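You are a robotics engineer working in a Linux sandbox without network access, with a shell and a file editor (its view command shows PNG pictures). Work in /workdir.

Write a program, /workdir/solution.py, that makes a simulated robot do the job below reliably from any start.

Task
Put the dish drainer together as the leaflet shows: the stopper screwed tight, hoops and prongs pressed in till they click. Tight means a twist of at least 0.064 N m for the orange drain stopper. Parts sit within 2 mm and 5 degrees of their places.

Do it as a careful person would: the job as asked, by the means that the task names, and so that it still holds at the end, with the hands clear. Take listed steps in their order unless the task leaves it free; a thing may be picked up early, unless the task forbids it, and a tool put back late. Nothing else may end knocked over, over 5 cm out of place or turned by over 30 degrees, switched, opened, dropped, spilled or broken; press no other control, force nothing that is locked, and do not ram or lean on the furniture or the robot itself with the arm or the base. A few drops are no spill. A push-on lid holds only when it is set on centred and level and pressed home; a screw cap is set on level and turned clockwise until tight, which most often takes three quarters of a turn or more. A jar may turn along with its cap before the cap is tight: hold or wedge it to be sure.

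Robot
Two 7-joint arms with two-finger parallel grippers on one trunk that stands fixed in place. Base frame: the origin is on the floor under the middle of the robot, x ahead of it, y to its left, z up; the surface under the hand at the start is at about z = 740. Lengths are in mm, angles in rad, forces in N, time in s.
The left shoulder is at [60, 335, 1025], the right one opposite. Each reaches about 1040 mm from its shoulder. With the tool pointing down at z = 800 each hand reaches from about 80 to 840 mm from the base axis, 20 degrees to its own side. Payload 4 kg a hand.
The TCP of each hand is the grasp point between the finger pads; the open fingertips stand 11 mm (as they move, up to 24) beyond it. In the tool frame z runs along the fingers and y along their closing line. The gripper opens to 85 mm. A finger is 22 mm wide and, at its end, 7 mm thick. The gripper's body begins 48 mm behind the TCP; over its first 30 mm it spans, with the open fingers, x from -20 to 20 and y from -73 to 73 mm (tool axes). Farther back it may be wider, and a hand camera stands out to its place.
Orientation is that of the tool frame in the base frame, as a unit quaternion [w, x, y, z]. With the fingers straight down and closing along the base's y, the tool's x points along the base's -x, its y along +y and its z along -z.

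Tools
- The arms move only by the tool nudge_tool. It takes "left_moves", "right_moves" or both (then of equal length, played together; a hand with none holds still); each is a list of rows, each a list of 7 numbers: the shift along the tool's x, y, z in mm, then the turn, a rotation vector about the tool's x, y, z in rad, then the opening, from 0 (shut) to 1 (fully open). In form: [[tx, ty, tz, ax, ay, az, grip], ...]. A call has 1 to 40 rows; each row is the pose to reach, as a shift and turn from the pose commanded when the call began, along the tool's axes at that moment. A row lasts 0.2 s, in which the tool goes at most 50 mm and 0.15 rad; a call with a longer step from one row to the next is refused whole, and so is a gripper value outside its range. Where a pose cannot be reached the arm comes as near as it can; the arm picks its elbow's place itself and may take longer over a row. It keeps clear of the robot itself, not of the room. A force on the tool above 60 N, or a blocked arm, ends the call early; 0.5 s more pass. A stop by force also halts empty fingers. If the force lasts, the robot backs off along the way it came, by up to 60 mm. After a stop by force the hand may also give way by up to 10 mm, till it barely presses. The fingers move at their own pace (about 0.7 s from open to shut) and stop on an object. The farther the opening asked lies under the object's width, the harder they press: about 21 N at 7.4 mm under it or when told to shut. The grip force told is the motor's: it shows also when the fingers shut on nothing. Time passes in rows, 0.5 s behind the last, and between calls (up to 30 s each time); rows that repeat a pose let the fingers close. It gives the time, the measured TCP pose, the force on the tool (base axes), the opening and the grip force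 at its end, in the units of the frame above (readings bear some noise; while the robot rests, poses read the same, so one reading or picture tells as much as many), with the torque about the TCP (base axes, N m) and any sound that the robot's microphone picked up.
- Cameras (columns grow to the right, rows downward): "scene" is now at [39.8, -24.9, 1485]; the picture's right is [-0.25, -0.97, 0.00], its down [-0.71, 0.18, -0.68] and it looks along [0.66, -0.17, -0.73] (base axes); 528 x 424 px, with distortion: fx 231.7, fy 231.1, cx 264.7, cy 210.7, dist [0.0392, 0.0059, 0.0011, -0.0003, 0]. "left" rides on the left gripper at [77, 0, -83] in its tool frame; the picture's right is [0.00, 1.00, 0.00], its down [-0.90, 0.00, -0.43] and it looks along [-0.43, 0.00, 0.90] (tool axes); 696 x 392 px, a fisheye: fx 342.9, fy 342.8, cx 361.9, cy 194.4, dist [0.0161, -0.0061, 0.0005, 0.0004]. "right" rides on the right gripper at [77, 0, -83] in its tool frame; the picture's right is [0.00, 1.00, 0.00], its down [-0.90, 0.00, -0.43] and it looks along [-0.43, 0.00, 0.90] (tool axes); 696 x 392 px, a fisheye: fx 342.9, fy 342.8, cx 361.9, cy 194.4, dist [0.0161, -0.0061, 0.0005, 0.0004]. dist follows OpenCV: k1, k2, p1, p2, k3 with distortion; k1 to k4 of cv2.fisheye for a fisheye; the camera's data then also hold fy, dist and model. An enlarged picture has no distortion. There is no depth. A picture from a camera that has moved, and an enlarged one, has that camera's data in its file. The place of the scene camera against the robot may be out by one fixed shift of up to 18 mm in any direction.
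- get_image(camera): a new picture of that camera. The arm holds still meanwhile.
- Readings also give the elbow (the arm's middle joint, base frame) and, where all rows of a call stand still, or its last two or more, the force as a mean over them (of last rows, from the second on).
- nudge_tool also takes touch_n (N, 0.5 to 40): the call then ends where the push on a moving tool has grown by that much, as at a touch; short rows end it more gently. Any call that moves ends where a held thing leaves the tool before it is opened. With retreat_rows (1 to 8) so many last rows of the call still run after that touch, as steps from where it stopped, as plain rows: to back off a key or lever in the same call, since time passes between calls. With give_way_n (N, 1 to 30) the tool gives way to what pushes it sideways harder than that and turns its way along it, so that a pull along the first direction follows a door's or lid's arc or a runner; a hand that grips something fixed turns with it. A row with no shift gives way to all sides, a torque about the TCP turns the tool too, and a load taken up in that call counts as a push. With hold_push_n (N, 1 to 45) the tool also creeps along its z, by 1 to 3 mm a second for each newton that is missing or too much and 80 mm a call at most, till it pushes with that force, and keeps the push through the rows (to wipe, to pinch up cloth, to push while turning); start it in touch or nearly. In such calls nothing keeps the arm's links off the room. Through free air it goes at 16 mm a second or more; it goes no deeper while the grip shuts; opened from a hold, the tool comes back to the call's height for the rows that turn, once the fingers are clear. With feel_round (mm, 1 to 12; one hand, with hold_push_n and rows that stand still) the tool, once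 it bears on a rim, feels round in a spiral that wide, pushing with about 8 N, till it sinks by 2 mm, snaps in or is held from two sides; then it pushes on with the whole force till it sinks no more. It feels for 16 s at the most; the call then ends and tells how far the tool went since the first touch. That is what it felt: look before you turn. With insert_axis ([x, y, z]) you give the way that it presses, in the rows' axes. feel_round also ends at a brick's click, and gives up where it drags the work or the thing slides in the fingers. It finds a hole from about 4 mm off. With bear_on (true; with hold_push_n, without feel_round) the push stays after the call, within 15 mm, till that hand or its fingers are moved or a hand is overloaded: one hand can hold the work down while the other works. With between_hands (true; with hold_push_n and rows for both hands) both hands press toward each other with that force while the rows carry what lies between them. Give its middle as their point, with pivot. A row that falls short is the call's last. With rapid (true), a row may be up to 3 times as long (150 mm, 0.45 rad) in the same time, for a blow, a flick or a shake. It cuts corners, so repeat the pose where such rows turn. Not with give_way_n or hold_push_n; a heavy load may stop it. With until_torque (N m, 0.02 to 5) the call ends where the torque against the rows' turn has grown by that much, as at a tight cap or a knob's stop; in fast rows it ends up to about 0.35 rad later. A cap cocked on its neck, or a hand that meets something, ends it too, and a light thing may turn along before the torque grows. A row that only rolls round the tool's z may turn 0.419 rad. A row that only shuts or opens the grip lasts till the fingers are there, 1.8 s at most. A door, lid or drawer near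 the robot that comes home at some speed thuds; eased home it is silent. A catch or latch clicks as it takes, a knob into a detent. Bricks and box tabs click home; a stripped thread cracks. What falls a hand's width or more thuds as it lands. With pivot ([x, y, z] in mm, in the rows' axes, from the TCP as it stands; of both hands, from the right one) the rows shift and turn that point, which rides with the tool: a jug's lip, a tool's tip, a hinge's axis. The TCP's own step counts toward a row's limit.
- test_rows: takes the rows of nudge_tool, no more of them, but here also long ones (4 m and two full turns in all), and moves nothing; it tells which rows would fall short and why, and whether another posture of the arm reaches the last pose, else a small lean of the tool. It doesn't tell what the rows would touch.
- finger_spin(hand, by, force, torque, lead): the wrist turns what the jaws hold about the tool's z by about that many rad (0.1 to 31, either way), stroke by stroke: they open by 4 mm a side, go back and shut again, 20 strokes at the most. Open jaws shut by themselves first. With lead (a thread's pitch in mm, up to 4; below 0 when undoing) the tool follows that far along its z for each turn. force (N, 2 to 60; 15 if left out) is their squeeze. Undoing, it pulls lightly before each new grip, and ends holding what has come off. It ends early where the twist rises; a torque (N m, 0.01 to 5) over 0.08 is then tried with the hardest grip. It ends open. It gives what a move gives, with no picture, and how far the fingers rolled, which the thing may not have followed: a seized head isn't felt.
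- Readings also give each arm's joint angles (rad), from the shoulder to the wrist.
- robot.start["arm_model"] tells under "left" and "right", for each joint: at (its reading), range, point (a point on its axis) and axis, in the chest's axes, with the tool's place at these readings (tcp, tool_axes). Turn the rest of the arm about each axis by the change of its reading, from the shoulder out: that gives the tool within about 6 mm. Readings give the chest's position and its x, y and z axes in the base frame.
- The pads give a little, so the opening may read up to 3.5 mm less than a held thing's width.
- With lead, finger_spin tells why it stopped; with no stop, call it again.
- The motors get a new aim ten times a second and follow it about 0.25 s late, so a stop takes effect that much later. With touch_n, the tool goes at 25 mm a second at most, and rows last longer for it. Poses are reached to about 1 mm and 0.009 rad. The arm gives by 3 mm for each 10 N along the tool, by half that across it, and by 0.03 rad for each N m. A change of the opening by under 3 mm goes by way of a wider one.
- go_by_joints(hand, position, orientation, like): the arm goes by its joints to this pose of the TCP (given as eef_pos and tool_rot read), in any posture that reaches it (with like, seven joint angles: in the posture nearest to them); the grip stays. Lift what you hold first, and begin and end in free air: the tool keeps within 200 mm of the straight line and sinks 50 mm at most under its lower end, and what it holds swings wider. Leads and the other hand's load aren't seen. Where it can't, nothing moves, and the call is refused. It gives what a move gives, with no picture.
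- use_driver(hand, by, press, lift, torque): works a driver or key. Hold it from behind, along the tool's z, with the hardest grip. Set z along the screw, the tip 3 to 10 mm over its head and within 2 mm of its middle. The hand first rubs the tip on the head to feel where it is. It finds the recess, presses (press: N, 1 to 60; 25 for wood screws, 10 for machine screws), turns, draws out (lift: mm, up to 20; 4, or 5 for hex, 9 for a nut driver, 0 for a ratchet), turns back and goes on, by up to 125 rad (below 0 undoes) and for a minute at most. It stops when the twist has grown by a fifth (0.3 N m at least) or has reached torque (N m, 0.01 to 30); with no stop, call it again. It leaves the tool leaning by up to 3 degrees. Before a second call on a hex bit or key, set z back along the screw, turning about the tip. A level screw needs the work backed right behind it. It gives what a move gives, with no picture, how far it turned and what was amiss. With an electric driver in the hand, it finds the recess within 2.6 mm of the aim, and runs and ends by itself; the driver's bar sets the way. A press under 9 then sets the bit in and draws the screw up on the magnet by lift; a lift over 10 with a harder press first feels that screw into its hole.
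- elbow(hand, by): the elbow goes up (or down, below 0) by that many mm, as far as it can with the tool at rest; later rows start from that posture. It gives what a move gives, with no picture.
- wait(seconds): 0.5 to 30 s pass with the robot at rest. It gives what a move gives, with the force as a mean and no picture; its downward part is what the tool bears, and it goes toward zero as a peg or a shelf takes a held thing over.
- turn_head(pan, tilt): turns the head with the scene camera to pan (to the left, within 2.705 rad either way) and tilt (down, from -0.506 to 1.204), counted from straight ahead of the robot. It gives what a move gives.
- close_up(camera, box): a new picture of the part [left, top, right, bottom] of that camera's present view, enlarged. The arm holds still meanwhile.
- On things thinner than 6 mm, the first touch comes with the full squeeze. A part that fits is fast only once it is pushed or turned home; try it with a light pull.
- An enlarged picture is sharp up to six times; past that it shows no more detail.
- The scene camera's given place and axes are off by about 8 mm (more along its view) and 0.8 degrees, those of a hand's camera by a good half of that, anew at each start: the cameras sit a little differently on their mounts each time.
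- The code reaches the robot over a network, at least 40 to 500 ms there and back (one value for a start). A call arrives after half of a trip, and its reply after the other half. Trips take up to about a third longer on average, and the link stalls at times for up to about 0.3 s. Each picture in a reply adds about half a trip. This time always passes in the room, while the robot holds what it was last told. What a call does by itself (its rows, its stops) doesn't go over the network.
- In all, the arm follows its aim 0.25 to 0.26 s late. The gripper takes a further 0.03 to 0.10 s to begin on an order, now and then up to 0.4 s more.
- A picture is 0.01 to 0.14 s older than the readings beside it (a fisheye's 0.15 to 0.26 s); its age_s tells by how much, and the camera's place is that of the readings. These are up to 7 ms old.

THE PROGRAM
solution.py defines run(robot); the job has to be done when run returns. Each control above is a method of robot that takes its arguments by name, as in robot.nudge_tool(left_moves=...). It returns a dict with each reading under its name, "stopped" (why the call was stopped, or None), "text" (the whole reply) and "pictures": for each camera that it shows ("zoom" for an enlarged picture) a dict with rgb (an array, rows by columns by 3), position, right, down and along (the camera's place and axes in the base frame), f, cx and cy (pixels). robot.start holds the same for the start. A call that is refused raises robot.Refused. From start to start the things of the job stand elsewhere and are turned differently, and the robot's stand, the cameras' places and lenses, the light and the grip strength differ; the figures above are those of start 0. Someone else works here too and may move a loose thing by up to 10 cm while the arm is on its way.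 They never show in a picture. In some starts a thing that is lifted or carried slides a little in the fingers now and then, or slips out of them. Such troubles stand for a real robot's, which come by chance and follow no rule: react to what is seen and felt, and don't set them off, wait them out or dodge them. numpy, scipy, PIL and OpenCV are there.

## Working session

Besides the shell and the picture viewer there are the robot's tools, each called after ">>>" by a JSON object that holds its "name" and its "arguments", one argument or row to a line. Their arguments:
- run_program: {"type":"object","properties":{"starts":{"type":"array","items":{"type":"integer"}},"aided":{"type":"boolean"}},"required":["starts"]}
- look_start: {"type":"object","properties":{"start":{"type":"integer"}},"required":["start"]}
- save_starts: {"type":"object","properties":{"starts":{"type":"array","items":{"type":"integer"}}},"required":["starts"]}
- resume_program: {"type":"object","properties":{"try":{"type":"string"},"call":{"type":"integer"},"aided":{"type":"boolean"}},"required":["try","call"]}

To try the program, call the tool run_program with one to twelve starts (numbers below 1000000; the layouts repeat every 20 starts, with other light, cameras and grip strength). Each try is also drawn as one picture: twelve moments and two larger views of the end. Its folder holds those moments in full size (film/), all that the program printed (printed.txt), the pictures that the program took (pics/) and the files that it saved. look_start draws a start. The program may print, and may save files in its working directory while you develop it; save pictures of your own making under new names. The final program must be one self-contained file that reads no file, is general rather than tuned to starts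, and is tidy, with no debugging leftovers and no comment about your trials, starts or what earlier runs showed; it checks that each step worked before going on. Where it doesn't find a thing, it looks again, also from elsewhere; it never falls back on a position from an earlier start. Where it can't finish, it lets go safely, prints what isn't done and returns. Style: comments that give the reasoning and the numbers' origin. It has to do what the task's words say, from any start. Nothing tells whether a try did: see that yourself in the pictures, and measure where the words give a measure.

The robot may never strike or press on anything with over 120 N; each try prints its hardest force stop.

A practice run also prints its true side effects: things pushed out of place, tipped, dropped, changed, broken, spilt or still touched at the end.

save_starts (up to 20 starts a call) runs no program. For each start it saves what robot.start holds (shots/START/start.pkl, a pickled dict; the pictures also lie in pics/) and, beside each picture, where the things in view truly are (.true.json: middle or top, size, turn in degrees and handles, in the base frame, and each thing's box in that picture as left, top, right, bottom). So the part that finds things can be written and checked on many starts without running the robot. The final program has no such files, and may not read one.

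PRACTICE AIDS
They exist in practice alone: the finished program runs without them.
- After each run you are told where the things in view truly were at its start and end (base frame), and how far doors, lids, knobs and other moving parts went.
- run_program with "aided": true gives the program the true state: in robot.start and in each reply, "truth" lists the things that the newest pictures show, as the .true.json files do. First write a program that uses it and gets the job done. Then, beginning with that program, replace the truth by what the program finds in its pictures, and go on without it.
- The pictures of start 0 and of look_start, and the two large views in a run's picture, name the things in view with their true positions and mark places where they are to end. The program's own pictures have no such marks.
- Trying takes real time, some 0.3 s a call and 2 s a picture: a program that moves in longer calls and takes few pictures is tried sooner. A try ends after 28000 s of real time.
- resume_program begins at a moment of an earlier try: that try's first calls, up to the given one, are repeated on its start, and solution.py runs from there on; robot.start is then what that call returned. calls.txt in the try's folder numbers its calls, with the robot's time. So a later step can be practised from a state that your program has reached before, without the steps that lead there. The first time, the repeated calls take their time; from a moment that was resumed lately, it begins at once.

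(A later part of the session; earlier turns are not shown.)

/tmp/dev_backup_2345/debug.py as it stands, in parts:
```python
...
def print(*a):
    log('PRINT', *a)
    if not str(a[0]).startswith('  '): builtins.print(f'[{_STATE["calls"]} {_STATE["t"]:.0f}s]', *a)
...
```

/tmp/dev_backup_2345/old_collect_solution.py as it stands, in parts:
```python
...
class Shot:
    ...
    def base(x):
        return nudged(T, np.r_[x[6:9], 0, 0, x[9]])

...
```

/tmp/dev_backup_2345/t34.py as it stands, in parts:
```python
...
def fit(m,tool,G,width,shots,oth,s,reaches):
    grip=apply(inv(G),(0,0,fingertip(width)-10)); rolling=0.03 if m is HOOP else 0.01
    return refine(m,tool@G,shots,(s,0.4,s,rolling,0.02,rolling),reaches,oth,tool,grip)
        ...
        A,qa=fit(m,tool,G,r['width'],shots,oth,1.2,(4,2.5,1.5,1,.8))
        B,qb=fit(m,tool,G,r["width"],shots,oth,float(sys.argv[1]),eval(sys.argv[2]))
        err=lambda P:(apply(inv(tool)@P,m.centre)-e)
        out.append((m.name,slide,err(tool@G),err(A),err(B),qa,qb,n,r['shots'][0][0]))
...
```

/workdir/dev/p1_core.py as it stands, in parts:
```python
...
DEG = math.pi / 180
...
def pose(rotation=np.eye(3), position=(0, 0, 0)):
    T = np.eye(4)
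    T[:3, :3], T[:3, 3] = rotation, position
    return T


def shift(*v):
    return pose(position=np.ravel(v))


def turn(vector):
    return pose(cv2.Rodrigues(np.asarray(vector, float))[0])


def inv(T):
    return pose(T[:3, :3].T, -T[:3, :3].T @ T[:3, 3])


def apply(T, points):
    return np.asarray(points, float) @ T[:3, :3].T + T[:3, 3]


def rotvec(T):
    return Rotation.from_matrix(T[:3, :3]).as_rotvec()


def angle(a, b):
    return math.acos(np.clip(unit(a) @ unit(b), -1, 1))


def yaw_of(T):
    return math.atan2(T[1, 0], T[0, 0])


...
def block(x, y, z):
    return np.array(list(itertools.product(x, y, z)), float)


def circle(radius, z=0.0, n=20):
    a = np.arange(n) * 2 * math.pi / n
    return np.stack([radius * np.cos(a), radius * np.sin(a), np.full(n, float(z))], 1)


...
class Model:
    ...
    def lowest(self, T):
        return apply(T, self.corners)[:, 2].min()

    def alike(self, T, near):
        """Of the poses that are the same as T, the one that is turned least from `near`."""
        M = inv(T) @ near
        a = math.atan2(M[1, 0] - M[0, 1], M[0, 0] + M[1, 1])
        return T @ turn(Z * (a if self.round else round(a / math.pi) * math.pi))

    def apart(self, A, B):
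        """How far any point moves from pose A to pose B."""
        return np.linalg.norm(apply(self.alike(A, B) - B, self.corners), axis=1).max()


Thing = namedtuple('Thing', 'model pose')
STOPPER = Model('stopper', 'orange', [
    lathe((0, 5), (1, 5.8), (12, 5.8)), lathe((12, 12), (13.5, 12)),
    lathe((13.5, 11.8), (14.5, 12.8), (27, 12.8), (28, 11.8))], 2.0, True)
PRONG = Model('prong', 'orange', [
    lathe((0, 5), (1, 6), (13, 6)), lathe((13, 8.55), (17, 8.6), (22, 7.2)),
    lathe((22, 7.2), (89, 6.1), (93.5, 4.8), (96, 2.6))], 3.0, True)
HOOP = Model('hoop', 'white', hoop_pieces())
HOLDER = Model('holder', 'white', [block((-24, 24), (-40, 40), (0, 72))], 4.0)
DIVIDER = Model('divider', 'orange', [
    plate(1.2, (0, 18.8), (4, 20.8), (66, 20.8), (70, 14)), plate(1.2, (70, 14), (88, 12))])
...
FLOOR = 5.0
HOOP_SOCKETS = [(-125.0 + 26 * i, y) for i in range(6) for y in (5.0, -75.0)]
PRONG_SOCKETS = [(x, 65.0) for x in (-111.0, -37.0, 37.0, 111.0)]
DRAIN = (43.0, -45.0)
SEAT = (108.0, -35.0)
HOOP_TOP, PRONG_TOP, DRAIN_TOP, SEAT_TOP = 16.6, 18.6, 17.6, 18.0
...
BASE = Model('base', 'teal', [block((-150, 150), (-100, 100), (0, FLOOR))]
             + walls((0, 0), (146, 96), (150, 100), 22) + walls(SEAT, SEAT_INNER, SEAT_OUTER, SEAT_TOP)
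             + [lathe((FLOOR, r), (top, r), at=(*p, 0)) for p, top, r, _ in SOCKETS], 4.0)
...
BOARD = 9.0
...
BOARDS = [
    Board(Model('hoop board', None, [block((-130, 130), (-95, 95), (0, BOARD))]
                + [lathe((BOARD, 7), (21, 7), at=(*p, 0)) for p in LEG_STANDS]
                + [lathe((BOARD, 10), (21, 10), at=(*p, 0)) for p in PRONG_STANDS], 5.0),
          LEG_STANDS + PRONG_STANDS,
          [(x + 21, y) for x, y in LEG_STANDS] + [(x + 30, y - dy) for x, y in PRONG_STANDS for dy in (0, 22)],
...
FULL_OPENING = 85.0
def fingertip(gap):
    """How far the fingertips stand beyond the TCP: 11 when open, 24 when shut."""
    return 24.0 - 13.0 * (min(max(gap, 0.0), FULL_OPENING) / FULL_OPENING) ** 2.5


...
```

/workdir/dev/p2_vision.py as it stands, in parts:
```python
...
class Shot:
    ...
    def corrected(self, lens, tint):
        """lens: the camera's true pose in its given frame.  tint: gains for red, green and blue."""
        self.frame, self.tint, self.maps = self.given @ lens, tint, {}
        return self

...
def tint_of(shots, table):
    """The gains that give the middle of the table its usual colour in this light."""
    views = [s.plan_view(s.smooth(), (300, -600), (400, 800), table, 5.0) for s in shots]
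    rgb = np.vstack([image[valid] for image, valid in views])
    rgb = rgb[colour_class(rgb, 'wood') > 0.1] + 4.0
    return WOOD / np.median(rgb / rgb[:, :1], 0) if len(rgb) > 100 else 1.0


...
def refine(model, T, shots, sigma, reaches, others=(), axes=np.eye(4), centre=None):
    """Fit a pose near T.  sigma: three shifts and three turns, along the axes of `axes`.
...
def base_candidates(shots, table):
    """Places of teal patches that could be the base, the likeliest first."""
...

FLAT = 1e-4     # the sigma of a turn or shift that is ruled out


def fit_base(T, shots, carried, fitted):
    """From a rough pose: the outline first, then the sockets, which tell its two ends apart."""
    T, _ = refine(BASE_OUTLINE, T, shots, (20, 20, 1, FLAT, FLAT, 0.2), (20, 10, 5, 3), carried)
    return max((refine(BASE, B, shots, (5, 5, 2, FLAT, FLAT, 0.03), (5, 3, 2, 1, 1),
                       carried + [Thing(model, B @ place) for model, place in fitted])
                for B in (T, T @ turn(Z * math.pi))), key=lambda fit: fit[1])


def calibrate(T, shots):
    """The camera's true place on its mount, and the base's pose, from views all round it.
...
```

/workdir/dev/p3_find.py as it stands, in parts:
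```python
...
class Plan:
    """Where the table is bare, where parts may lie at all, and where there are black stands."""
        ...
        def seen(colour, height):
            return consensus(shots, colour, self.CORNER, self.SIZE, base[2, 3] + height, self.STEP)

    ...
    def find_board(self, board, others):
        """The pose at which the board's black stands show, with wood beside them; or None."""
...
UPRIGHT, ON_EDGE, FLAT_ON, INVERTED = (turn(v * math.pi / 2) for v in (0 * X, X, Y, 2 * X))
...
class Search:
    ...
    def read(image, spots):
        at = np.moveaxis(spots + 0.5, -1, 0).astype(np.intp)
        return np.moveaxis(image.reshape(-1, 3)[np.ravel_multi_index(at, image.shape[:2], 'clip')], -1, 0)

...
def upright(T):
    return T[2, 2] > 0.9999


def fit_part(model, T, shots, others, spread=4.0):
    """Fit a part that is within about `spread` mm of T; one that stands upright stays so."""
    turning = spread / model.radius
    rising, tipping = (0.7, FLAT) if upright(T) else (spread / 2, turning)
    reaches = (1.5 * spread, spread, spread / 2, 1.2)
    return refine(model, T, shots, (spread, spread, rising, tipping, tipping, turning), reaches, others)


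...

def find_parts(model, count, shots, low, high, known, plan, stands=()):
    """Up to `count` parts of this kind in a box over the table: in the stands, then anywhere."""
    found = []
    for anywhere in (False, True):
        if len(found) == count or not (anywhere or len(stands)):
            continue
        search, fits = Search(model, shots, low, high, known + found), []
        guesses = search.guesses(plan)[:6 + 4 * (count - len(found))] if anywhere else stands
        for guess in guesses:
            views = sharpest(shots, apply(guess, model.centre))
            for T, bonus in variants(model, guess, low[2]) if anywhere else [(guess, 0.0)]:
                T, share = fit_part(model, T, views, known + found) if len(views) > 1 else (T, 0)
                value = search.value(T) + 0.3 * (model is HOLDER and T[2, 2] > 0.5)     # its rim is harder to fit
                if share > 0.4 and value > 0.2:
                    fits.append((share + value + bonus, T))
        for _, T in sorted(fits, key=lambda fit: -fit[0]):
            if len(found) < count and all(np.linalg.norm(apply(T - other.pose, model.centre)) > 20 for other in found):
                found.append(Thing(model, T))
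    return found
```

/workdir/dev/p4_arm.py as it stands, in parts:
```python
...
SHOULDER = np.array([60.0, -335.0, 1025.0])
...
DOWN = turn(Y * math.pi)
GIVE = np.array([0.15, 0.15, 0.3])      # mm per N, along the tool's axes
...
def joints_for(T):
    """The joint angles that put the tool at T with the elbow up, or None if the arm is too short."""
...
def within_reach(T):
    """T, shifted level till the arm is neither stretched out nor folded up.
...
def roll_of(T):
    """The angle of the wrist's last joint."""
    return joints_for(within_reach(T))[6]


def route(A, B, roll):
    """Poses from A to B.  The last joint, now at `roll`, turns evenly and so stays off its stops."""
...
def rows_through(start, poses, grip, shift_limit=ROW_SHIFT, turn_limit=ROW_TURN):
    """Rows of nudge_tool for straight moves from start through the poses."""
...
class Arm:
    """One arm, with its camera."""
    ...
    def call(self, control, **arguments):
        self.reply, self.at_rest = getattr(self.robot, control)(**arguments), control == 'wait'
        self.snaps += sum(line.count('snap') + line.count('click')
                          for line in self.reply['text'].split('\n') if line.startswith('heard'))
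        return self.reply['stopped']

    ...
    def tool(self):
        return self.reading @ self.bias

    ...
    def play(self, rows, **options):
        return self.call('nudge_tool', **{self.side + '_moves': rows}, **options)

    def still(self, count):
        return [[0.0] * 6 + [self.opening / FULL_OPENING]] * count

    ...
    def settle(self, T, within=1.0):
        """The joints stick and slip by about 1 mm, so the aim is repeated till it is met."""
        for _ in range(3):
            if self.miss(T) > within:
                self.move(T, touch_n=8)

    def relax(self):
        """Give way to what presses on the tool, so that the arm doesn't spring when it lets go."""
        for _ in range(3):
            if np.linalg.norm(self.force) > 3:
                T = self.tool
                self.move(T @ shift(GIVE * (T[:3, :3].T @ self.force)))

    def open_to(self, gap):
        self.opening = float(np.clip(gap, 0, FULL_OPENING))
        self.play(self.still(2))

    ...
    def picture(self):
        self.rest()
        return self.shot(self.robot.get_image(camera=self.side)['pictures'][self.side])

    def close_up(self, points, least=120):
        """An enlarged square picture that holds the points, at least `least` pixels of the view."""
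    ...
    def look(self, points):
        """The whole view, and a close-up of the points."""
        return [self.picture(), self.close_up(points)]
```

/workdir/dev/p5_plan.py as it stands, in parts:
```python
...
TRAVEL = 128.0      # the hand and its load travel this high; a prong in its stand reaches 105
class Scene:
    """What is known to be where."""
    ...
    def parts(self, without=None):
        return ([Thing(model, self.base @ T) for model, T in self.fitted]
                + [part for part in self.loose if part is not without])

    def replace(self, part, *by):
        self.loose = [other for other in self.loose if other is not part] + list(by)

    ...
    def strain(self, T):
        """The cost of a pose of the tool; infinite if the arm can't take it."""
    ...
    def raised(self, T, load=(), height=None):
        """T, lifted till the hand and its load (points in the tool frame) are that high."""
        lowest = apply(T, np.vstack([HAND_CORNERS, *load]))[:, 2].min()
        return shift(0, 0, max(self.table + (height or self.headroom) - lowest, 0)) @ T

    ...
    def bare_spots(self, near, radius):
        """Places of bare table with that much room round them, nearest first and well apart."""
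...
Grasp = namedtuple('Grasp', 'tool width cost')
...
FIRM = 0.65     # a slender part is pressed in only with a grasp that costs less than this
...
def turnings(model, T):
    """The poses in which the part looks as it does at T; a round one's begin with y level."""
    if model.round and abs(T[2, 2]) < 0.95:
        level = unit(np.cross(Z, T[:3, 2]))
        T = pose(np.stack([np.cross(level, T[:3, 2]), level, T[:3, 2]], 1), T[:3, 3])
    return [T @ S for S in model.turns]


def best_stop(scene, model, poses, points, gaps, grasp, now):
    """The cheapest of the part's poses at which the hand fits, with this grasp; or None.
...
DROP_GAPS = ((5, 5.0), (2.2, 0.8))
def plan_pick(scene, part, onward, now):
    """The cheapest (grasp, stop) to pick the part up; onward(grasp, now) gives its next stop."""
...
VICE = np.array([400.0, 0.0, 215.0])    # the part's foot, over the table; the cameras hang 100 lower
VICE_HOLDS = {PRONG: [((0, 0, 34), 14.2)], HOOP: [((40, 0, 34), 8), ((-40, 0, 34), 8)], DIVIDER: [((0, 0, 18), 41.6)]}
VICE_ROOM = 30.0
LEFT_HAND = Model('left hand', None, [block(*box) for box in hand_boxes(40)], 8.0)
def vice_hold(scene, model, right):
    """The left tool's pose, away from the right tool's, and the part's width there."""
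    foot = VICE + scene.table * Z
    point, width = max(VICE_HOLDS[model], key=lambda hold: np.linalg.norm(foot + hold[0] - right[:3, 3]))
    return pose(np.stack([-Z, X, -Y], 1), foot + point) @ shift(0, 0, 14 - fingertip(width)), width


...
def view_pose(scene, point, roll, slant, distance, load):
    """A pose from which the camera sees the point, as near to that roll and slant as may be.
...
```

```bash
cd /workdir/dev; export OMP_NUM_THREADS=1 OPENBLAS_NUM_THREADS=1; python3 - <<'E'
s=open('t34.py').read()
a=s.index("        B,qb=fit("); b=s.index("        err=lambda")
s=s[:a]+'''        c=[(qa,A,qa)]
        for o in circle(float(sys.argv[2]),n=6):
            P,q=fit(m,tool,shift(o[0],0,o[1])@G,r['width'],shots,oth,float(sys.argv[1]),(5,3.5,2.5,1.5,1,.8))
            c.append((q-0.03-float(sys.argv[3])*np.linalg.norm(apply(P-tool@G,m.centre)),P,q))
        _,B,qb=max(c,key=lambda x:x[0])
'''+s[b:]
open('t35.py','w').write(s)
E
(python3 t35.py 3 6 0.005 | cut -d'|' -f1,3,4 | sed 's/G x.*| B/B/' > /tmp/a.txt &  python3 t35.py 6 5 0.005 | cut -d'|' -f1,3,4| sed 's/G x.*| B/B/' > /tmp/b.txt; wait); cat /tmp/a.txt /tmp/b.txt
```

```text
78
stopper 0 19 B x 2.0/3.8 z 2.6/6.4 | qa 0.79 qb 0.90 dq [0.   0.   0.   0.15 0.89]
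stopper 1 19 B x 2.4/6.9 z 3.9/12.6 | qa 0.32 qb 0.86 dq [0.13 0.33 0.59 0.74 0.94]
prong 0 18 B x 0.7/1.8 z 1.0/2.3 | qa 0.93 qb 0.94 dq [0.   0.   0.   0.   0.12]
prong 1 18 B x 1.4/2.9 z 1.7/4.0 | qa 0.51 qb 0.93 dq [0.   0.31 0.45 0.57 0.76]
hoop 0 23 B x 1.1/2.3 z 1.6/4.5 | qa 0.90 qb 0.94 dq [0.   0.   0.   0.08 0.13]
hoop 1 23 B x 2.3/7.6 z 2.5/6.4 | qa 0.75 qb 0.94 dq [0.   0.12 0.21 0.27 0.37]
holder 0 11 B x 0.7/1.1 z 0.9/1.8 | qa 0.92 qb 0.93 dq [0.   0.   0.   0.   0.07]
holder 1 11 B x 0.8/1.2 z 0.9/2.1 | qa 0.57 qb 0.93 dq [0.   0.21 0.4  0.5  0.77]
divider 0 7 B x 0.3/0.6 z 0.6/1.2 | qa 0.86 qb 0.86 dq [0. 0. 0. 0. 0.]
divider 1 7 B x 5.5/13.0 z 4.8/7.3 | qa 0.86 qb 0.87 dq [0.  0.  0.  0.  0.1]
78
stopper 0 19 B x 1.5/4.1 z 2.2/7.4 | qa 0.79 qb 0.90 dq [0.   0.   0.   0.14 0.88]
stopper 1 19 B x 2.5/6.5 z 3.9/11.8 | qa 0.32 qb 0.89 dq [0.14 0.32 0.6  0.76 0.94]
prong 0 18 B x 0.7/1.8 z 0.8/1.6 | qa 0.93 qb 0.94 dq [0.   0.   0.   0.   0.13]
prong 1 18 B x 1.5/2.9 z 2.4/4.9 | qa 0.51 qb 0.94 dq [0.   0.31 0.45 0.57 0.76]
hoop 0 23 B x 1.1/2.3 z 1.4/2.3 | qa 0.90 qb 0.95 dq [0.   0.   0.05 0.09 0.14]
hoop 1 23 B x 1.1/2.3 z 2.1/6.4 | qa 0.75 qb 0.95 dq [0.   0.13 0.21 0.28 0.38]
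holder 0 11 B x 0.8/1.1 z 0.9/1.8 | qa 0.92 qb 0.92 dq [0. 0. 0. 0. 0.]
holder 1 11 B x 0.7/1.1 z 0.9/2.1 | qa 0.57 qb 0.93 dq [0.   0.21 0.4  0.5  0.77]
divider 0 7 B x 0.3/0.6 z 0.6/1.2 | qa 0.86 qb 0.86 dq [0. 0. 0. 0. 0.]
divider 1 7 B x 4.1/8.6 z 5.2/7.3 | qa 0.86 qb 0.87 dq [0.   0.   0.   0.   0.09]
```

```bash
cd /workdir/dev; cat > p6_job.py <<'E'


# ---------------------------------------------------------------------------- the job

# Each part's place in the base's frame, in the leaflet's order.
STEPS = ([Thing(STOPPER, shift(*DRAIN, DRAIN_TOP - 11.6))]
         + [Thing(PRONG, shift(*p, FLOOR)) for p in PRONG_SOCKETS]
         + [Thing(HOOP, shift(x, -35, FLOOR) @ turn(Z * math.pi / 2)) for x, _ in HOOP_SOCKETS[::2]]
         + [Thing(HOLDER, shift(*SEAT, FLOOR)), Thing(DIVIDER, shift(*SEAT, FLOOR + 2.5))])
# How far above its place a part meets the mouth of what it goes into.
MOUTH = {STOPPER: 11.6, PRONG: PRONG_TOP - FLOOR, HOOP: HOOP_TOP - FLOOR,
         HOLDER: SEAT_TOP - FLOOR, DIVIDER: 72 - 2.5}
THREAD = 6.2            # the stopper rests on its thread this far above its place: three turns of 2 mm
TIGHT = 0.064           # N m, from the task
CLICKING = (PRONG, HOOP)
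# The ways a stout part can be put down to be gripped anew, the one nearest to upright first.
RESTS = {STOPPER: (UPRIGHT, FLAT_ON, INVERTED), HOLDER: (UPRIGHT, ON_EDGE, FLAT_ON, INVERTED)}
LEFT_PARK = shift(340, 580, 1120) @ DOWN    # beside the left shoulder, out of the right arm's way
ALL_ROUND = (2.1, 0.0, -2.1)    # angles of the wrist's last joint, a third of a turn apart


class Surprise(Exception):
    """Things are not as the last look showed them."""


def up(height):
    return shift(0, 0, height)


def middle_of(thing):
    return apply(thing.pose, thing.model.centre)


class Job:
    def __init__(self, robot):
        self.arm, self.left, self.scene = Arm(robot, 'right'), Arm(robot, 'left'), Scene()
        self.troubles = (Surprise, robot.Refused)
        self.held = None        # the part in the fingers, with its pose in the tool frame
        self.grasp = None       # how the fingers closed on it
        self.lost_at = None     # where the hand was when a part left it
        self.calibrated = False

    # ------------------------------------------------------------------ moving

    @property
    def load(self):
        return [apply(self.held.pose, self.held.model.corners)] if self.held else []

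    @property
    def carried(self):
        return [Thing(self.held.model, self.arm.tool @ self.held.pose)] if self.held else []

    def check_grip(self):
        if self.held and self.arm.gap < 0.5 * self.grasp.width:
            name, self.held, self.lost_at = self.held.model.name, None, self.arm.tool[:3, 3]
            raise Surprise(f'the {name} has left the fingers')

    def move(self, *poses, **options):
        """A move through what should be free air."""
        stopped = self.arm.move(*poses, **options)
        self.check_grip()
        if stopped:
            raise Surprise(f'a move was stopped: {stopped}')

    def rise(self):
        """Straight up to the travel height; slowly at first, out of a stand or past a neighbour."""
        T = self.arm.tool
        height = self.scene.raised(T, self.load)[2, 3] - T[2, 3]
        if height > 3:
            steps = [h for h in (4, 10, 16, 22, 30, 45, 75, 105) if h < height] + [height]
            self.move(*[within_reach(up(h) @ T) for h in steps])

    def travel(self, T):
        """To the travel height over T."""
        arm = self.arm
        self.rise()
        goal = within_reach(self.scene.raised(T, self.load))
        self.move(*[within_reach(self.scene.raised(P, self.load)) for P in route(arm.tool, goal, arm.roll)])
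        # The arm picks its own elbow's place; every plan here counts on the highest one.
        if np.abs(arm.joints - joints_for(goal)).max() > 0.5:
            arm.call('elbow', hand='right', by=200)
            self.move(goal)

    def lower(self, T):
        """Down to T from above it, feeling for anything in the way."""
        height = self.arm.tool[2, 3] - T[2, 3]
        self.move(*[within_reach(up(h) @ T) for h in np.arange(0, max(height, 1), 25)[::-1]], touch_n=8)

    def views(self, points, distance, slant, rolls=ALL_ROUND, zoom=0):
        """Pictures of the places from all round, beginning at the side that the hand is on."""
        arm, shots = self.arm, []
        if not self.held:
            arm.opening = FULL_OPENING      # the fingers hide least when they are wide apart
        for roll in rolls[::-1] if arm.roll < 0 else rolls:
            left = list(points)
            while left:
                point = left.pop(np.argmin([np.linalg.norm(p - arm.tool[:3, 3]) for p in left]))
                T = view_pose(self.scene, point, roll, slant, distance, self.load)
                if T is not None:
                    self.travel(T)
                    shots.append(arm.close_up(point + block(*[(-zoom, zoom)] * 3)) if zoom else arm.picture())
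        return shots

    # ------------------------------------------------------------------ looking

    def find_base(self):
        """Look over the table till the base is seen; returns the pictures that showed it."""
        arm, scene = self.arm, self.scene
        shots = self.measure_base(scene.base) if self.calibrated else []
        first = scene.base[:2, 3] if self.calibrated else (480, -240)
        for place in (first, first, (550, 50), (550, -520), (380, -240), (680, -240)):
            if shots:
                break
            afar = self.views([np.r_[place, scene.table]], 480, 0.0, (2.3, -0.4))
            if afar and not self.calibrated:
                arm.tint = tint_of(afar, scene.table)
            for T in base_candidates([s.corrected(arm.lens, arm.tint) for s in afar], scene.table)[:2] if afar else []:
                shots = shots or self.measure_base(T)
        if not shots:
            raise Surprise('the base is not to be seen')
        return shots

    def measure_base(self, T):
        """Fit the base near T from close by; the first time, calibrate the camera on it."""
        arm, scene = self.arm, self.scene
        if self.calibrated:
            shots = self.views([T[:3, 3]], 300, 0.2, (np.clip(arm.roll, -2.3, 2.3),))
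            if not shots:
                return []
            # This step's part may be in its socket already.
            T, share = fit_base(T, shots + [arm.close_up(apply(T, BASE.corners))], self.carried,
                                STEPS[:len(scene.fitted) + 1])
        else:
            shots = self.views([T[:3, 3]], 300, 0.3, (2.3, 1.15, 0.0, -1.15, -2.3))
            if len(shots) < 4:
                return []
            lens, T, shares = calibrate((base_candidates(shots, scene.table) + [T])[0], shots)
            share = shares.min()
            if share > BASE_SEEN:
                arm.lens, self.calibrated = lens, True
        if share <= BASE_SEEN:
            return []
        scene.base = T
        return [s.corrected(arm.lens, arm.tint) for s in shots]

    def survey(self, wide):
        """Find the loose parts: on both sides of the base, and wherever one was lost."""
        scene = self.scene
        shots = self.find_base()
        middle = scene.base[:3, 3]
        places = [middle + (dx, dy, 0) for dx, dy in ((-50, 320), (-170, -170), (40, -280), (-130, -380))]
        if wide:
            places += [middle + (dx, dy, 0) for dx, dy in ((-200, -450), (120, -450), (-200, 0), (0, 520))]
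        if scene.plan is not None:
            places.append(middle)
        if self.lost_at is not None:
            places.append(np.r_[self.lost_at[:2], scene.table])
        shots += self.views(places, 380, 0.25)
        scene.plan, scene.obstacles, scene.loose, stands = Plan(shots, scene.base), [], [], []
        for board in BOARDS:
            T = scene.plan.find_board(board, scene.obstacles)
            if T is not None:
                scene.obstacles.append(Thing(board.model, T))
                stands += [Thing(model, T @ place) for model, place in board.places]
        stands.append(Thing(self.step.model, scene.base @ self.step.pose))
        low, high = np.r_[150, middle[1] - 620, scene.table], middle + (260, 680, 115)
        for model in (PRONG, HOOP, DIVIDER, STOPPER, HOLDER):
            count = sum(step.model is model for step in STEPS[len(scene.fitted):])
            scene.loose += find_parts(model, count, shots, low, high, scene.parts(), scene.plan,
                                      [T for kind, T in stands if kind is model])

    def study(self, part):
        """The part as close, slanting views show it (None if it isn't there), and these views."""
        model, scene, centre = part.model, self.scene, middle_of(part)
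        shots = self.views([centre], 250, 0.45, zoom=model.radius + 15)
        low, high = np.r_[centre[:2] - 70, scene.table], np.r_[centre[:2] + 70, scene.table + 115]
        found = find_parts(model, 1, shots, low, high, scene.parts(without=part), scene.plan,
                           guesses=[part.pose])
        scene.replace(part, *found)
        return (found + [None])[0], shots

    def track_base(self, shots, seated=False):
        """Fit the base anew, best at this step's socket: it slides easily."""
        scene, near = self.scene, self.step.pose[:3, 3]
        fitted = STEPS[:len(scene.fitted) + seated]
        others = [Thing(model, scene.base @ T) for model, T in fitted] + scene.loose + self.carried
        T, share = refine(BASE, scene.base, shots, (3, 3, 0.5, 0.003, 0.003, 0.02), (4, 2, 1.2, 0.8), others,
                          centre=near)
        if share < 0.6:
            T, share = max((T, share), fit_base(scene.base, shots, self.carried, fitted), key=lambda fit: fit[1])
        if share < BASE_SEEN:
            raise Surprise('the base is not where it was')
        scene.base = turn(Z * yaw_of(T))
        scene.base[:3, 3] = apply(T, near) - apply(scene.base, near)

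    def track_held(self, shots):
        """Fit the part in the fingers.  The flat pads let it slide only in their plane, and a hoop
        roll about its wire.  One view tells a slide along its line of sight badly, above all for
        the small stopper, so a slide is believed only where it fits clearly better."""
        model, tool, grasp = self.held.model, shots[0].tool, self.grasp
        pad = apply(grasp.tool, (0, 0, fingertip(grasp.width) - 10))
        rolling = 0.03 if model is HOOP else 0.01

        def fit(slide, reaches):
            return refine(model, tool @ inv(grasp.tool), shots, (slide, 0.4, slide, rolling, 0.02, rolling),
                          reaches + (4, 2.5, 1.5, 1, 0.8), self.scene.parts(), tool, pad)

        (kept, share), (slid, slid_share) = fit(1.2, ()), fit(5 if model is STOPPER else 12, (9, 6))
        self.held = Thing(model, inv(tool) @ (slid if slid_share > share + 0.07 else kept))

    # ------------------------------------------------------------------ picking up

    @property
    def step(self):
        return STEPS[len(self.scene.fitted)]

    @property
    def place(self):
        return self.scene.base @ self.step.pose

    def offset(self, T):
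        """The pose T of this step's part, in the frame of its place."""
        return inv(self.place) @ self.step.model.alike(T, self.place)

    def in_socket(self, T):
        off = self.offset(T)
        return (math.hypot(*off[:2, 3]) < 3 and off[2, 3] < MOUTH[self.step.model] - 2
                and angle(off[:3, 2], Z) < 0.25)

    def destinations(self, near):
        """Where this step's part may go, the best first: its place, else somewhere to be gripped
        anew.  Each is a function of the grasp and the tool's pose that gives a stop or None."""
        model, scene = self.step.model, self.scene
        points = scene.points(without=near)
        places = turnings(model, up(THREAD * (model is STOPPER)) @ self.place)

        def to_place(grasp, now):
            if grasp.cost < (math.inf if model in RESTS else FIRM):
                return best_stop(scene, model, places, points, DROP_GAPS, grasp, now)
            return None

        yield to_place
        if model not in RESTS:
            yield partial(vice_stop, scene, model)
            return
        spots = scene.bare_spots(middle_of(near), model.radius + 45)
        for rest in RESTS[model]:
            T = rest @ shift(-model.centre)
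            T = up(scene.table - model.lowest(T)) @ T
            halves = (0, math.pi) if abs(rest[2, 2]) < 0.5 else (0,)
            poses = [shift(*spot, 0) @ turn(Z * yaw) @ T @ turn(Z * half) for spot in spots
                     for yaw in np.arange(0, 360, 30) * DEG for half in halves]
            yield partial(best_stop, scene, model, poses, points, DROP_GAPS)

    def take(self):
        """Pick up a part for this step.  One on the base is in the way, so it goes first; one
        that has fallen elsewhere goes last, when there is most room round it."""
        model, scene = self.step.model, self.scene

        def order(part):
            on_base = (np.abs(apply(inv(scene.base), middle_of(part))[:2]) < (170, 120)).all()
            return (not self.in_socket(part.pose), not on_base, not upright(part.pose),
                    np.linalg.norm(middle_of(part) - SHOULDER))

        for part in sorted((part for part in scene.loose if part.model is model), key=order):
            shots = []
            if model not in CLICKING or not upright(part.pose) or self.in_socket(part.pose):
                part, shots = self.study(part)
            for onward in self.destinations(part) if part else []:
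                plan = plan_pick(scene, part, onward, self.arm.tool)
                if plan:
                    return self.pick(part, *plan, shots)
        raise Surprise(f'no {model.name} is seen where it can be gripped')

    def pick(self, part, grasp, stop, shots):
        """Come down on the part, checking that it is still as the shots show it, and grip it."""
        arm, scene, model, T = self.arm, self.scene, part.model, stop.pose
        others = scene.parts(without=part) + [thing for thing in scene.obstacles if thing.model is LEFT_HAND]
        self.rise()
        arm.opening = stop.gap
        self.travel(T @ grasp.tool)
        # Look from the travel height, and again from just over the part if that is much lower.
        top = apply(T, model.corners)[:, 2].max() - scene.table
        for again in range(1 + (top < scene.headroom - 50)):
            if again:
                self.lower(scene.raised(T @ grasp.tool, height=top + 15))
            shots = shots + [arm.close_up(apply(T, model.corners))]
            fit, share = fit_part(model, T, shots[-1:], others)
            if share < 0.45:
                raise Surprise(f'the {model.name} is not where it was')
            if not upright(T):      # a single view can't tell a tilt from a shift
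                fit, _ = fit_part(model, T, shots, others)
            T = model.alike(fit, T)
        goal = T @ grasp.tool
        self.lower(up(12) @ goal)
        arm.settle(up(12) @ goal)
        # A slender part that lies flat is gripped as deep as may be: down to what it lies on.
        deeper = 6 * (model in VICE_HOLDS and grasp.cost >= FIRM)
        if arm.move(up(-deeper) @ goal, step=2.5, touch_n=4):
            arm.relax()
            if arm.tool[2, 3] > goal[2, 3] + 4:
                raise Surprise(f'the fingers met something over the {model.name}')
        self.grip(model, grasp, goal, stop.gap)
        scene.replace(part)

    def grip(self, model, grasp, goal, gap):
        """Shut the fingers on a part that would sit as the grasp says with the tool at the goal."""
        arm = self.arm
        off = inv(arm.tool) @ goal
        arm.open_to(0)
        if not 0.7 * grasp.width - 0.5 < arm.gap < 1.1 * grasp.width + 3:
            arm.open_to(gap)
            raise Surprise(f'the fingers did not close on the {model.name}')
        # Closing has centred the part between the pads; along them it is where it was seen.
        self.held = Thing(model, shift(off[0, 3], 0, off[2, 3]) @ turn(Y * rotvec(off)) @ inv(grasp.tool))
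        self.grasp = Grasp(inv(self.held.pose), arm.gap, grasp.cost)

    def release(self, gap):
        self.arm.relax()
        part, self.held = self.carried[0], None
        self.arm.open_to(gap)
        return part

    # ------------------------------------------------------------------ gripping anew

    def put_down(self, stop):
        arm = self.arm
        self.travel(stop.pose @ inv(self.held.pose))
        self.track_held([arm.picture()])
        goal = self.held.model.alike(stop.pose, self.carried[0].pose) @ inv(self.held.pose)
        self.lower(up(BOARD + 6) @ goal)
        arm.move(up(-8) @ goal, step=1.5, touch_n=3)
        self.check_grip()
        self.scene.loose.append(self.release(stop.gap))
        self.rise()

    def hand_over(self, stop):
        """Let the left hand hold the part upright while the right one takes it from above."""
        arm, left, scene, model = self.arm, self.left, self.scene, self.held.model
        self.travel(stop.pose @ inv(self.held.pose))
        self.track_held(arm.look(apply(self.carried[0].pose, model.corners)))
        offer = stop.pose @ inv(self.held.pose)
        arm.settle(offer)
        hold, width = vice_hold(scene, model, offer)
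        way = [LEFT_PARK, LEFT_PARK @ turn(Z * math.pi / 2), hold @ shift(0, 0, -130)]
        left.opening = width + VICE_ROOM
        scene.obstacles.append(Thing(LEFT_HAND, hold))
        try:
            if left.move(*way[1:]) or left.move(hold, step=5, touch_n=8):
                raise Surprise('the left hand met something')
            left.open_to(0)
            if abs(left.gap - width) > 3:
                raise Surprise(f'the left hand did not close on the {model.name}')
            grasp, part = self.grasp, self.release(stop.gap)
            aside = offer @ shift(0, 0, -70)
            try:
                self.move(aside)
                scene.headroom = VICE[2] + 120
                self.take_from_vice(part)
            except self.troubles:       # take it back as it was given
                arm.opening = stop.gap
                self.travel(aside)
                self.move(aside, offer)
                self.grip(model, grasp, offer, stop.gap)
                raise
        finally:
            scene.headroom = TRAVEL
            scene.obstacles.pop()
            self.lost_at = hold[:3, 3]
            left.open_to(width + VICE_ROOM)
            left.move(left.tool @ shift(0, 0, -50), *way[::-1])

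    def take_from_vice(self, part):
        """The part may have turned between the hands, so it is first looked at from the right."""
        model, scene = part.model, self.scene
        shots = self.views([middle_of(part)], 260, 0.6, (-1.0, -2.4), zoom=model.radius + 15)
        if shots:
            T, _ = refine(model, part.pose, shots, (4, 4, 4, 0.1, 0.1, 0.1), (9, 6, 4, 2, 1.2), scene.obstacles[-1:])
            part = Thing(model, T)
        plan = plan_pick(scene, part, next(self.destinations(part)), self.arm.tool)
        if not plan:
            raise Surprise(f'the {model.name} cannot be brought to its place')
        self.pick(part, *plan, shots)

    # ------------------------------------------------------------------ putting in

    def deliver(self):
        """Bring the held part to its place and fasten it, or to where it can be gripped anew."""
        model = self.step.model
        self.arm.snaps = 0
        if self.in_socket(self.carried[0].pose) and (model in RESTS or self.grasp.cost < FIRM):
            return self.fasten(self.grasp.width + 4.4)
        self.rise()
        grasp = self.grasp._replace(tool=inv(self.held.pose))
        for detour, onward in enumerate(self.destinations(self.carried[0])):
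            stop = onward(grasp, self.arm.tool)
            if stop and detour:
                return self.put_down(stop) if model in RESTS else self.hand_over(stop)
            if stop:
                self.insert(stop.pose)
                return self.fasten(stop.gap)
        raise Surprise(f'there is no room for the {model.name}')

    def aim(self):
        """Look at the held part and its socket together; returns the tool's pose for its place."""
        model, scene = self.step.model, self.scene
        socket = apply(self.place, model.corners.clip(max=(99, 99, 0))) + Z * MOUTH[model]
        shots = self.arm.look(np.vstack([socket - 15, socket + 15, apply(self.carried[0].pose, model.corners)]))
        self.track_held(shots)
        self.track_base(shots)
        place = self.place
        if model is DIVIDER:        # it goes by the holder, which has play in its seat
            seat = scene.base @ STEPS[-2].pose
            holder, share = refine(HOLDER, seat, shots, (1, 1, 0.5, 0.005, 0.005, 0.015), (2, 1.2, 0.8), self.carried)
            if share > 0.4:
                place = holder @ inv(seat) @ place
        return model.alike(place, self.carried[0].pose) @ inv(self.held.pose)

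    def insert(self, place):
        """Bring the part's foot into its socket; where it is stopped, feel round ever wider."""
        arm, model = self.arm, self.step.model
        # It is in once its foot is past the lead-in, and past the top of the holder's rails.
        mouth, depth = MOUTH[model], {STOPPER: 3.5, DIVIDER: 16}.get(model, 6)
        self.travel(place @ inv(self.held.pose))
        goal = self.aim()

        def entered():
            self.check_grip()
            return arm.snaps or arm.tool[2, 3] - goal[2, 3] < mouth - depth

        for spiral in (0, 3, 5, 7):
            self.lower(up(mouth + 14) @ goal)
            for _ in range(3):
                last, goal = goal, self.aim()
                if model.apart(goal @ self.held.pose, last @ self.held.pose) < 2:
                    break
                arm.settle(up(mouth + 14) @ goal)
            arm.settle(up(mouth + 8) @ goal, 0.7)
            arm.move(up(mouth - depth - 8) @ goal, step=1.5, touch_n=4)
            # The stopper sinks so little that a slide in the fingers could pass for it.
            if model is STOPPER or (spiral and not entered()):
                arm.play(arm.still(2), hold_push_n=6, feel_round=spiral or 3, insert_axis=(-arm.tool[2, :3]).tolist())
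            if entered():
                return
            arm.relax()
            self.move(up(10) @ arm.tool)
        self.grasp = self.grasp._replace(cost=math.inf)     # so that it is gripped anew
        raise Surprise(f'the {model.name} does not go in')

    def fasten(self, gap):
        """Press or screw the part home, let go and check that it is there."""
        arm, model = self.arm, self.step.model
        if model is STOPPER:
            self.screw(gap)
        else:
            height = self.offset(self.carried[0].pose)[2, 3]
            if height > 15:
                arm.move(up(10 - height) @ arm.tool, step=4, touch_n=6)
            # The catches take some 16 N; at 26 N a part begins to slide in the fingers.
            for force in (20, 10) if model in CLICKING else (6,):
                if not arm.snaps:
                    arm.move(up(-22) @ arm.tool, step=1.5, touch_n=force)
                    self.check_grip()
            # One that was in its catch already can't click again, and shows it by its height.
            height = self.offset(self.carried[0].pose)[2, 3] + GIVE[2] * arm.force[2]
            if not arm.snaps and height > (2 if model in CLICKING else 8):
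                raise Surprise(f'the {model.name} does not go home')
            self.release(gap)
        self.rise()
        if not self.in_place(heard=model in CLICKING and arm.snaps):
            raise Surprise(f'the {model.name} is not in its place')
        self.scene.fitted.append(self.step)

    def in_place(self, heard):
        """Whether the pictures show the part within the task's 2 mm and 5 degrees of its place.

        After a click one look from above is enough; else it is looked at from all round."""
        model, scene = self.step.model, self.scene
        shots = [] if heard else self.views([apply(self.place, model.centre)], 250, 0.45, zoom=model.radius + 30)
        shots = shots or self.arm.look(apply(self.place, model.corners))
        self.track_base(shots, seated=True)
        sigma = (1, 1, 1, 0.02, 0.02, 0.02) if heard else (2, 2, 3, 0.04, 0.04, 0.04)
        fit, share = refine(model, self.place, shots, sigma, (4, 2, 1.2, 0.8), scene.parts())
        off = self.offset(fit)
        return (share > 0.4 and np.linalg.norm(apply(off, model.centre) - model.centre) < 2 + heard
                and np.linalg.norm(rotvec(off)) < 5 * DEG)

    # ------------------------------------------------------------------ screwing

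    def stroke(self, start, by, count):
        """Poses that turn the tool clockwise about the drain, as far as the arm can follow."""
        axis, arc = self.place, [start]
        while len(arc) <= count:
            T = axis @ turn(-Z * by * len(arc)) @ inv(axis) @ start
            if self.scene.strain(T) > 1 or abs(joints_for(T)[6] - roll_of(arc[-1])) > 1:
                break
            arc.append(T)
        return arc[1:]

    def regrip(self, height):
        """Grip the stopper, which is that far above its place, for the longest stroke."""
        arm, scene = self.arm, self.scene
        if angle(arm.tool[:3, 2], -Z) > 0.1:
            self.rise()
        self.track_base(arm.look(apply(self.place, block((-40, 40), (-40, 40), (0,)))), seated=True)
        options = []
        for tilt in (0, 15, -15, 30, -30):
            # The pads cover the head, from 13.5 mm over the stopper's foot upward.
            tool = up(20.5) @ DOWN @ turn(Y * tilt * DEG) @ shift(0, 0, 7 - abs(tilt) / 8 - fingertip(25.5))
            for P in turnings(STOPPER, up(height) @ self.place):
                if scene.strain(P @ tool) < 1:
                    options.append((len(self.stroke(P @ tool, 0.3, 20)) - abs(tilt) / 10, P @ tool, tool))
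            if options and max(option[0] for option in options) > 8:
                break
        if not options:
            raise Surprise('the drain is out of reach')
        _, goal, tool = max(options, key=lambda option: option[0])
        if arm.tool[2, 3] < goal[2, 3] + 15 and angle(goal[:3, 2], -Z) < 0.1:
            self.move(*route(arm.tool, goal, arm.roll))
        else:
            self.travel(goal)
            self.lower(goal)
        arm.settle(goal)
        self.grip(STOPPER, Grasp(tool, 25.5, 0.0), goal, arm.opening)

    def tighten(self):
        """Turn the stopper as far as this grip goes; returns whether it is tight.

        The push keeps the base from turning along.  A brisk stroke may be stopped by a jolt, so
        a slow one has to meet the twist again, and a quarter more than the task asks for."""
        arm = self.arm
        for _ in range(6):
            arc = self.stroke(arm.tool, 0.135, 25)[:-4]     # the rest is kept for the slow stroke
            if not arc:
                break
            stopped = arm.play(rows_through(arm.tool, arc, 0), hold_push_n=6, until_torque=1.1 * TIGHT)
            self.check_grip()
            if stopped:
                rows = arm.still(3) + rows_through(arm.tool, self.stroke(arm.tool, 0.012, 30), 0)
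                if arm.play(rows, hold_push_n=8, until_torque=1.25 * TIGHT):
                    self.check_grip()
                    return True
        return False

    def screw(self, gap):
        """Turn the stopper grip by grip till it is tight; its three turns take about five."""
        wide = 25.5 + 16
        for _ in range(12):
            height = np.clip(self.offset(self.release(gap).pose)[2, 3], 0, THREAD)
            if gap < wide:
                self.arm.open_to(wide)
            gap = wide
            self.regrip(height)
            if self.tighten():
                self.release(wide)
                return
        self.release(wide)
        raise Surprise('the stopper does not get tight')

    # ------------------------------------------------------------------ the whole

    def install(self, step):
        """Do one step, looking again after each surprise; returns whether it is done."""
        stale = self.scene.plan is None
        for attempt in range(12):
            try:
                if stale:
                    self.look_again(wide=attempt > 2)
                stale = False
                if self.held is None:
                    self.take()
                self.deliver()
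            except self.troubles as trouble:
                print(f'Looking again: {trouble}.')
                stale = True
            if any(done is step for done in self.scene.fitted):
                self.lost_at = None
                return True
        return False

    def look_again(self, wide):
        self.arm.relax()
        self.rise()
        if self.held:
            self.find_base()
        else:
            self.survey(wide)

    def finish(self):
        """Set down whatever is still held, and lift the hand clear."""
        arm = self.arm
        if self.held:
            self.rise()
            for spot in self.scene.bare_spots(arm.tool[:3, 3], self.held.model.radius + 45)[:1]:
                self.travel(shift(*spot - arm.tool[:2, 3], 0) @ arm.tool)
            arm.move(up(self.scene.table - arm.tool[2, 3]) @ arm.tool, step=5, touch_n=3)
            self.release(self.grasp.width + 10)
        self.rise()
        self.move(within_reach(up(80) @ arm.tool))

    def work(self):
        self.left.move(LEFT_PARK)
        # The order is the leaflet's, so a step that fails ends the work.
        for step in STEPS:
            if not self.install(step):
                break


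def run(robot):
    job = Job(robot)
    for stage in (job.work, job.finish):
        try:
            stage()
        except job.troubles as trouble:
            print(f'Stopped: {trouble}.')
    left = [step.model.name for step in STEPS[len(job.scene.fitted):]]
    print(f'Not done: {", ".join(left)}.' if left else 'The dish drainer is put together.')
E
python3 - <<'E'
def sub(f, *pairs):
    s=open(f).read()
    for a,b in pairs:
        assert s.count(a)==1,(f,a,s.count(a))
        s=s.replace(a,b)
    open(f,'w').write(s)
sub('p2_vision.py',("FLAT = 1e-4     # the sigma of a turn or shift that is ruled out\n","FLAT = 1e-4         # the sigma of a turn or shift that is ruled out\nBASE_SEEN = 0.45    # a share of agreeing edges; the base turned end for end gets up to 0.3\n"))
sub('p3_find.py',
('''def find_parts(model, count, shots, low, high, known, plan, stands=()):
    """Up to `count` parts of this kind in a box over the table: in the stands, then anywhere."""
''','''def find_parts(model, count, shots, low, high, known, plan, stands=(), guesses=()):
    """Up to `count` parts of this kind in a box over the table: in the stands, then anywhere."""
'''),
('''        guesses = search.guesses(plan)[:6 + 4 * (count - len(found))] if anywhere else stands
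        for guess in guesses:
''','''        for guess in [*guesses, *search.guesses(plan)[:6 + 4 * (count - len(found))]] if anywhere else stands:
'''))
E
```

```text
(no output)
```

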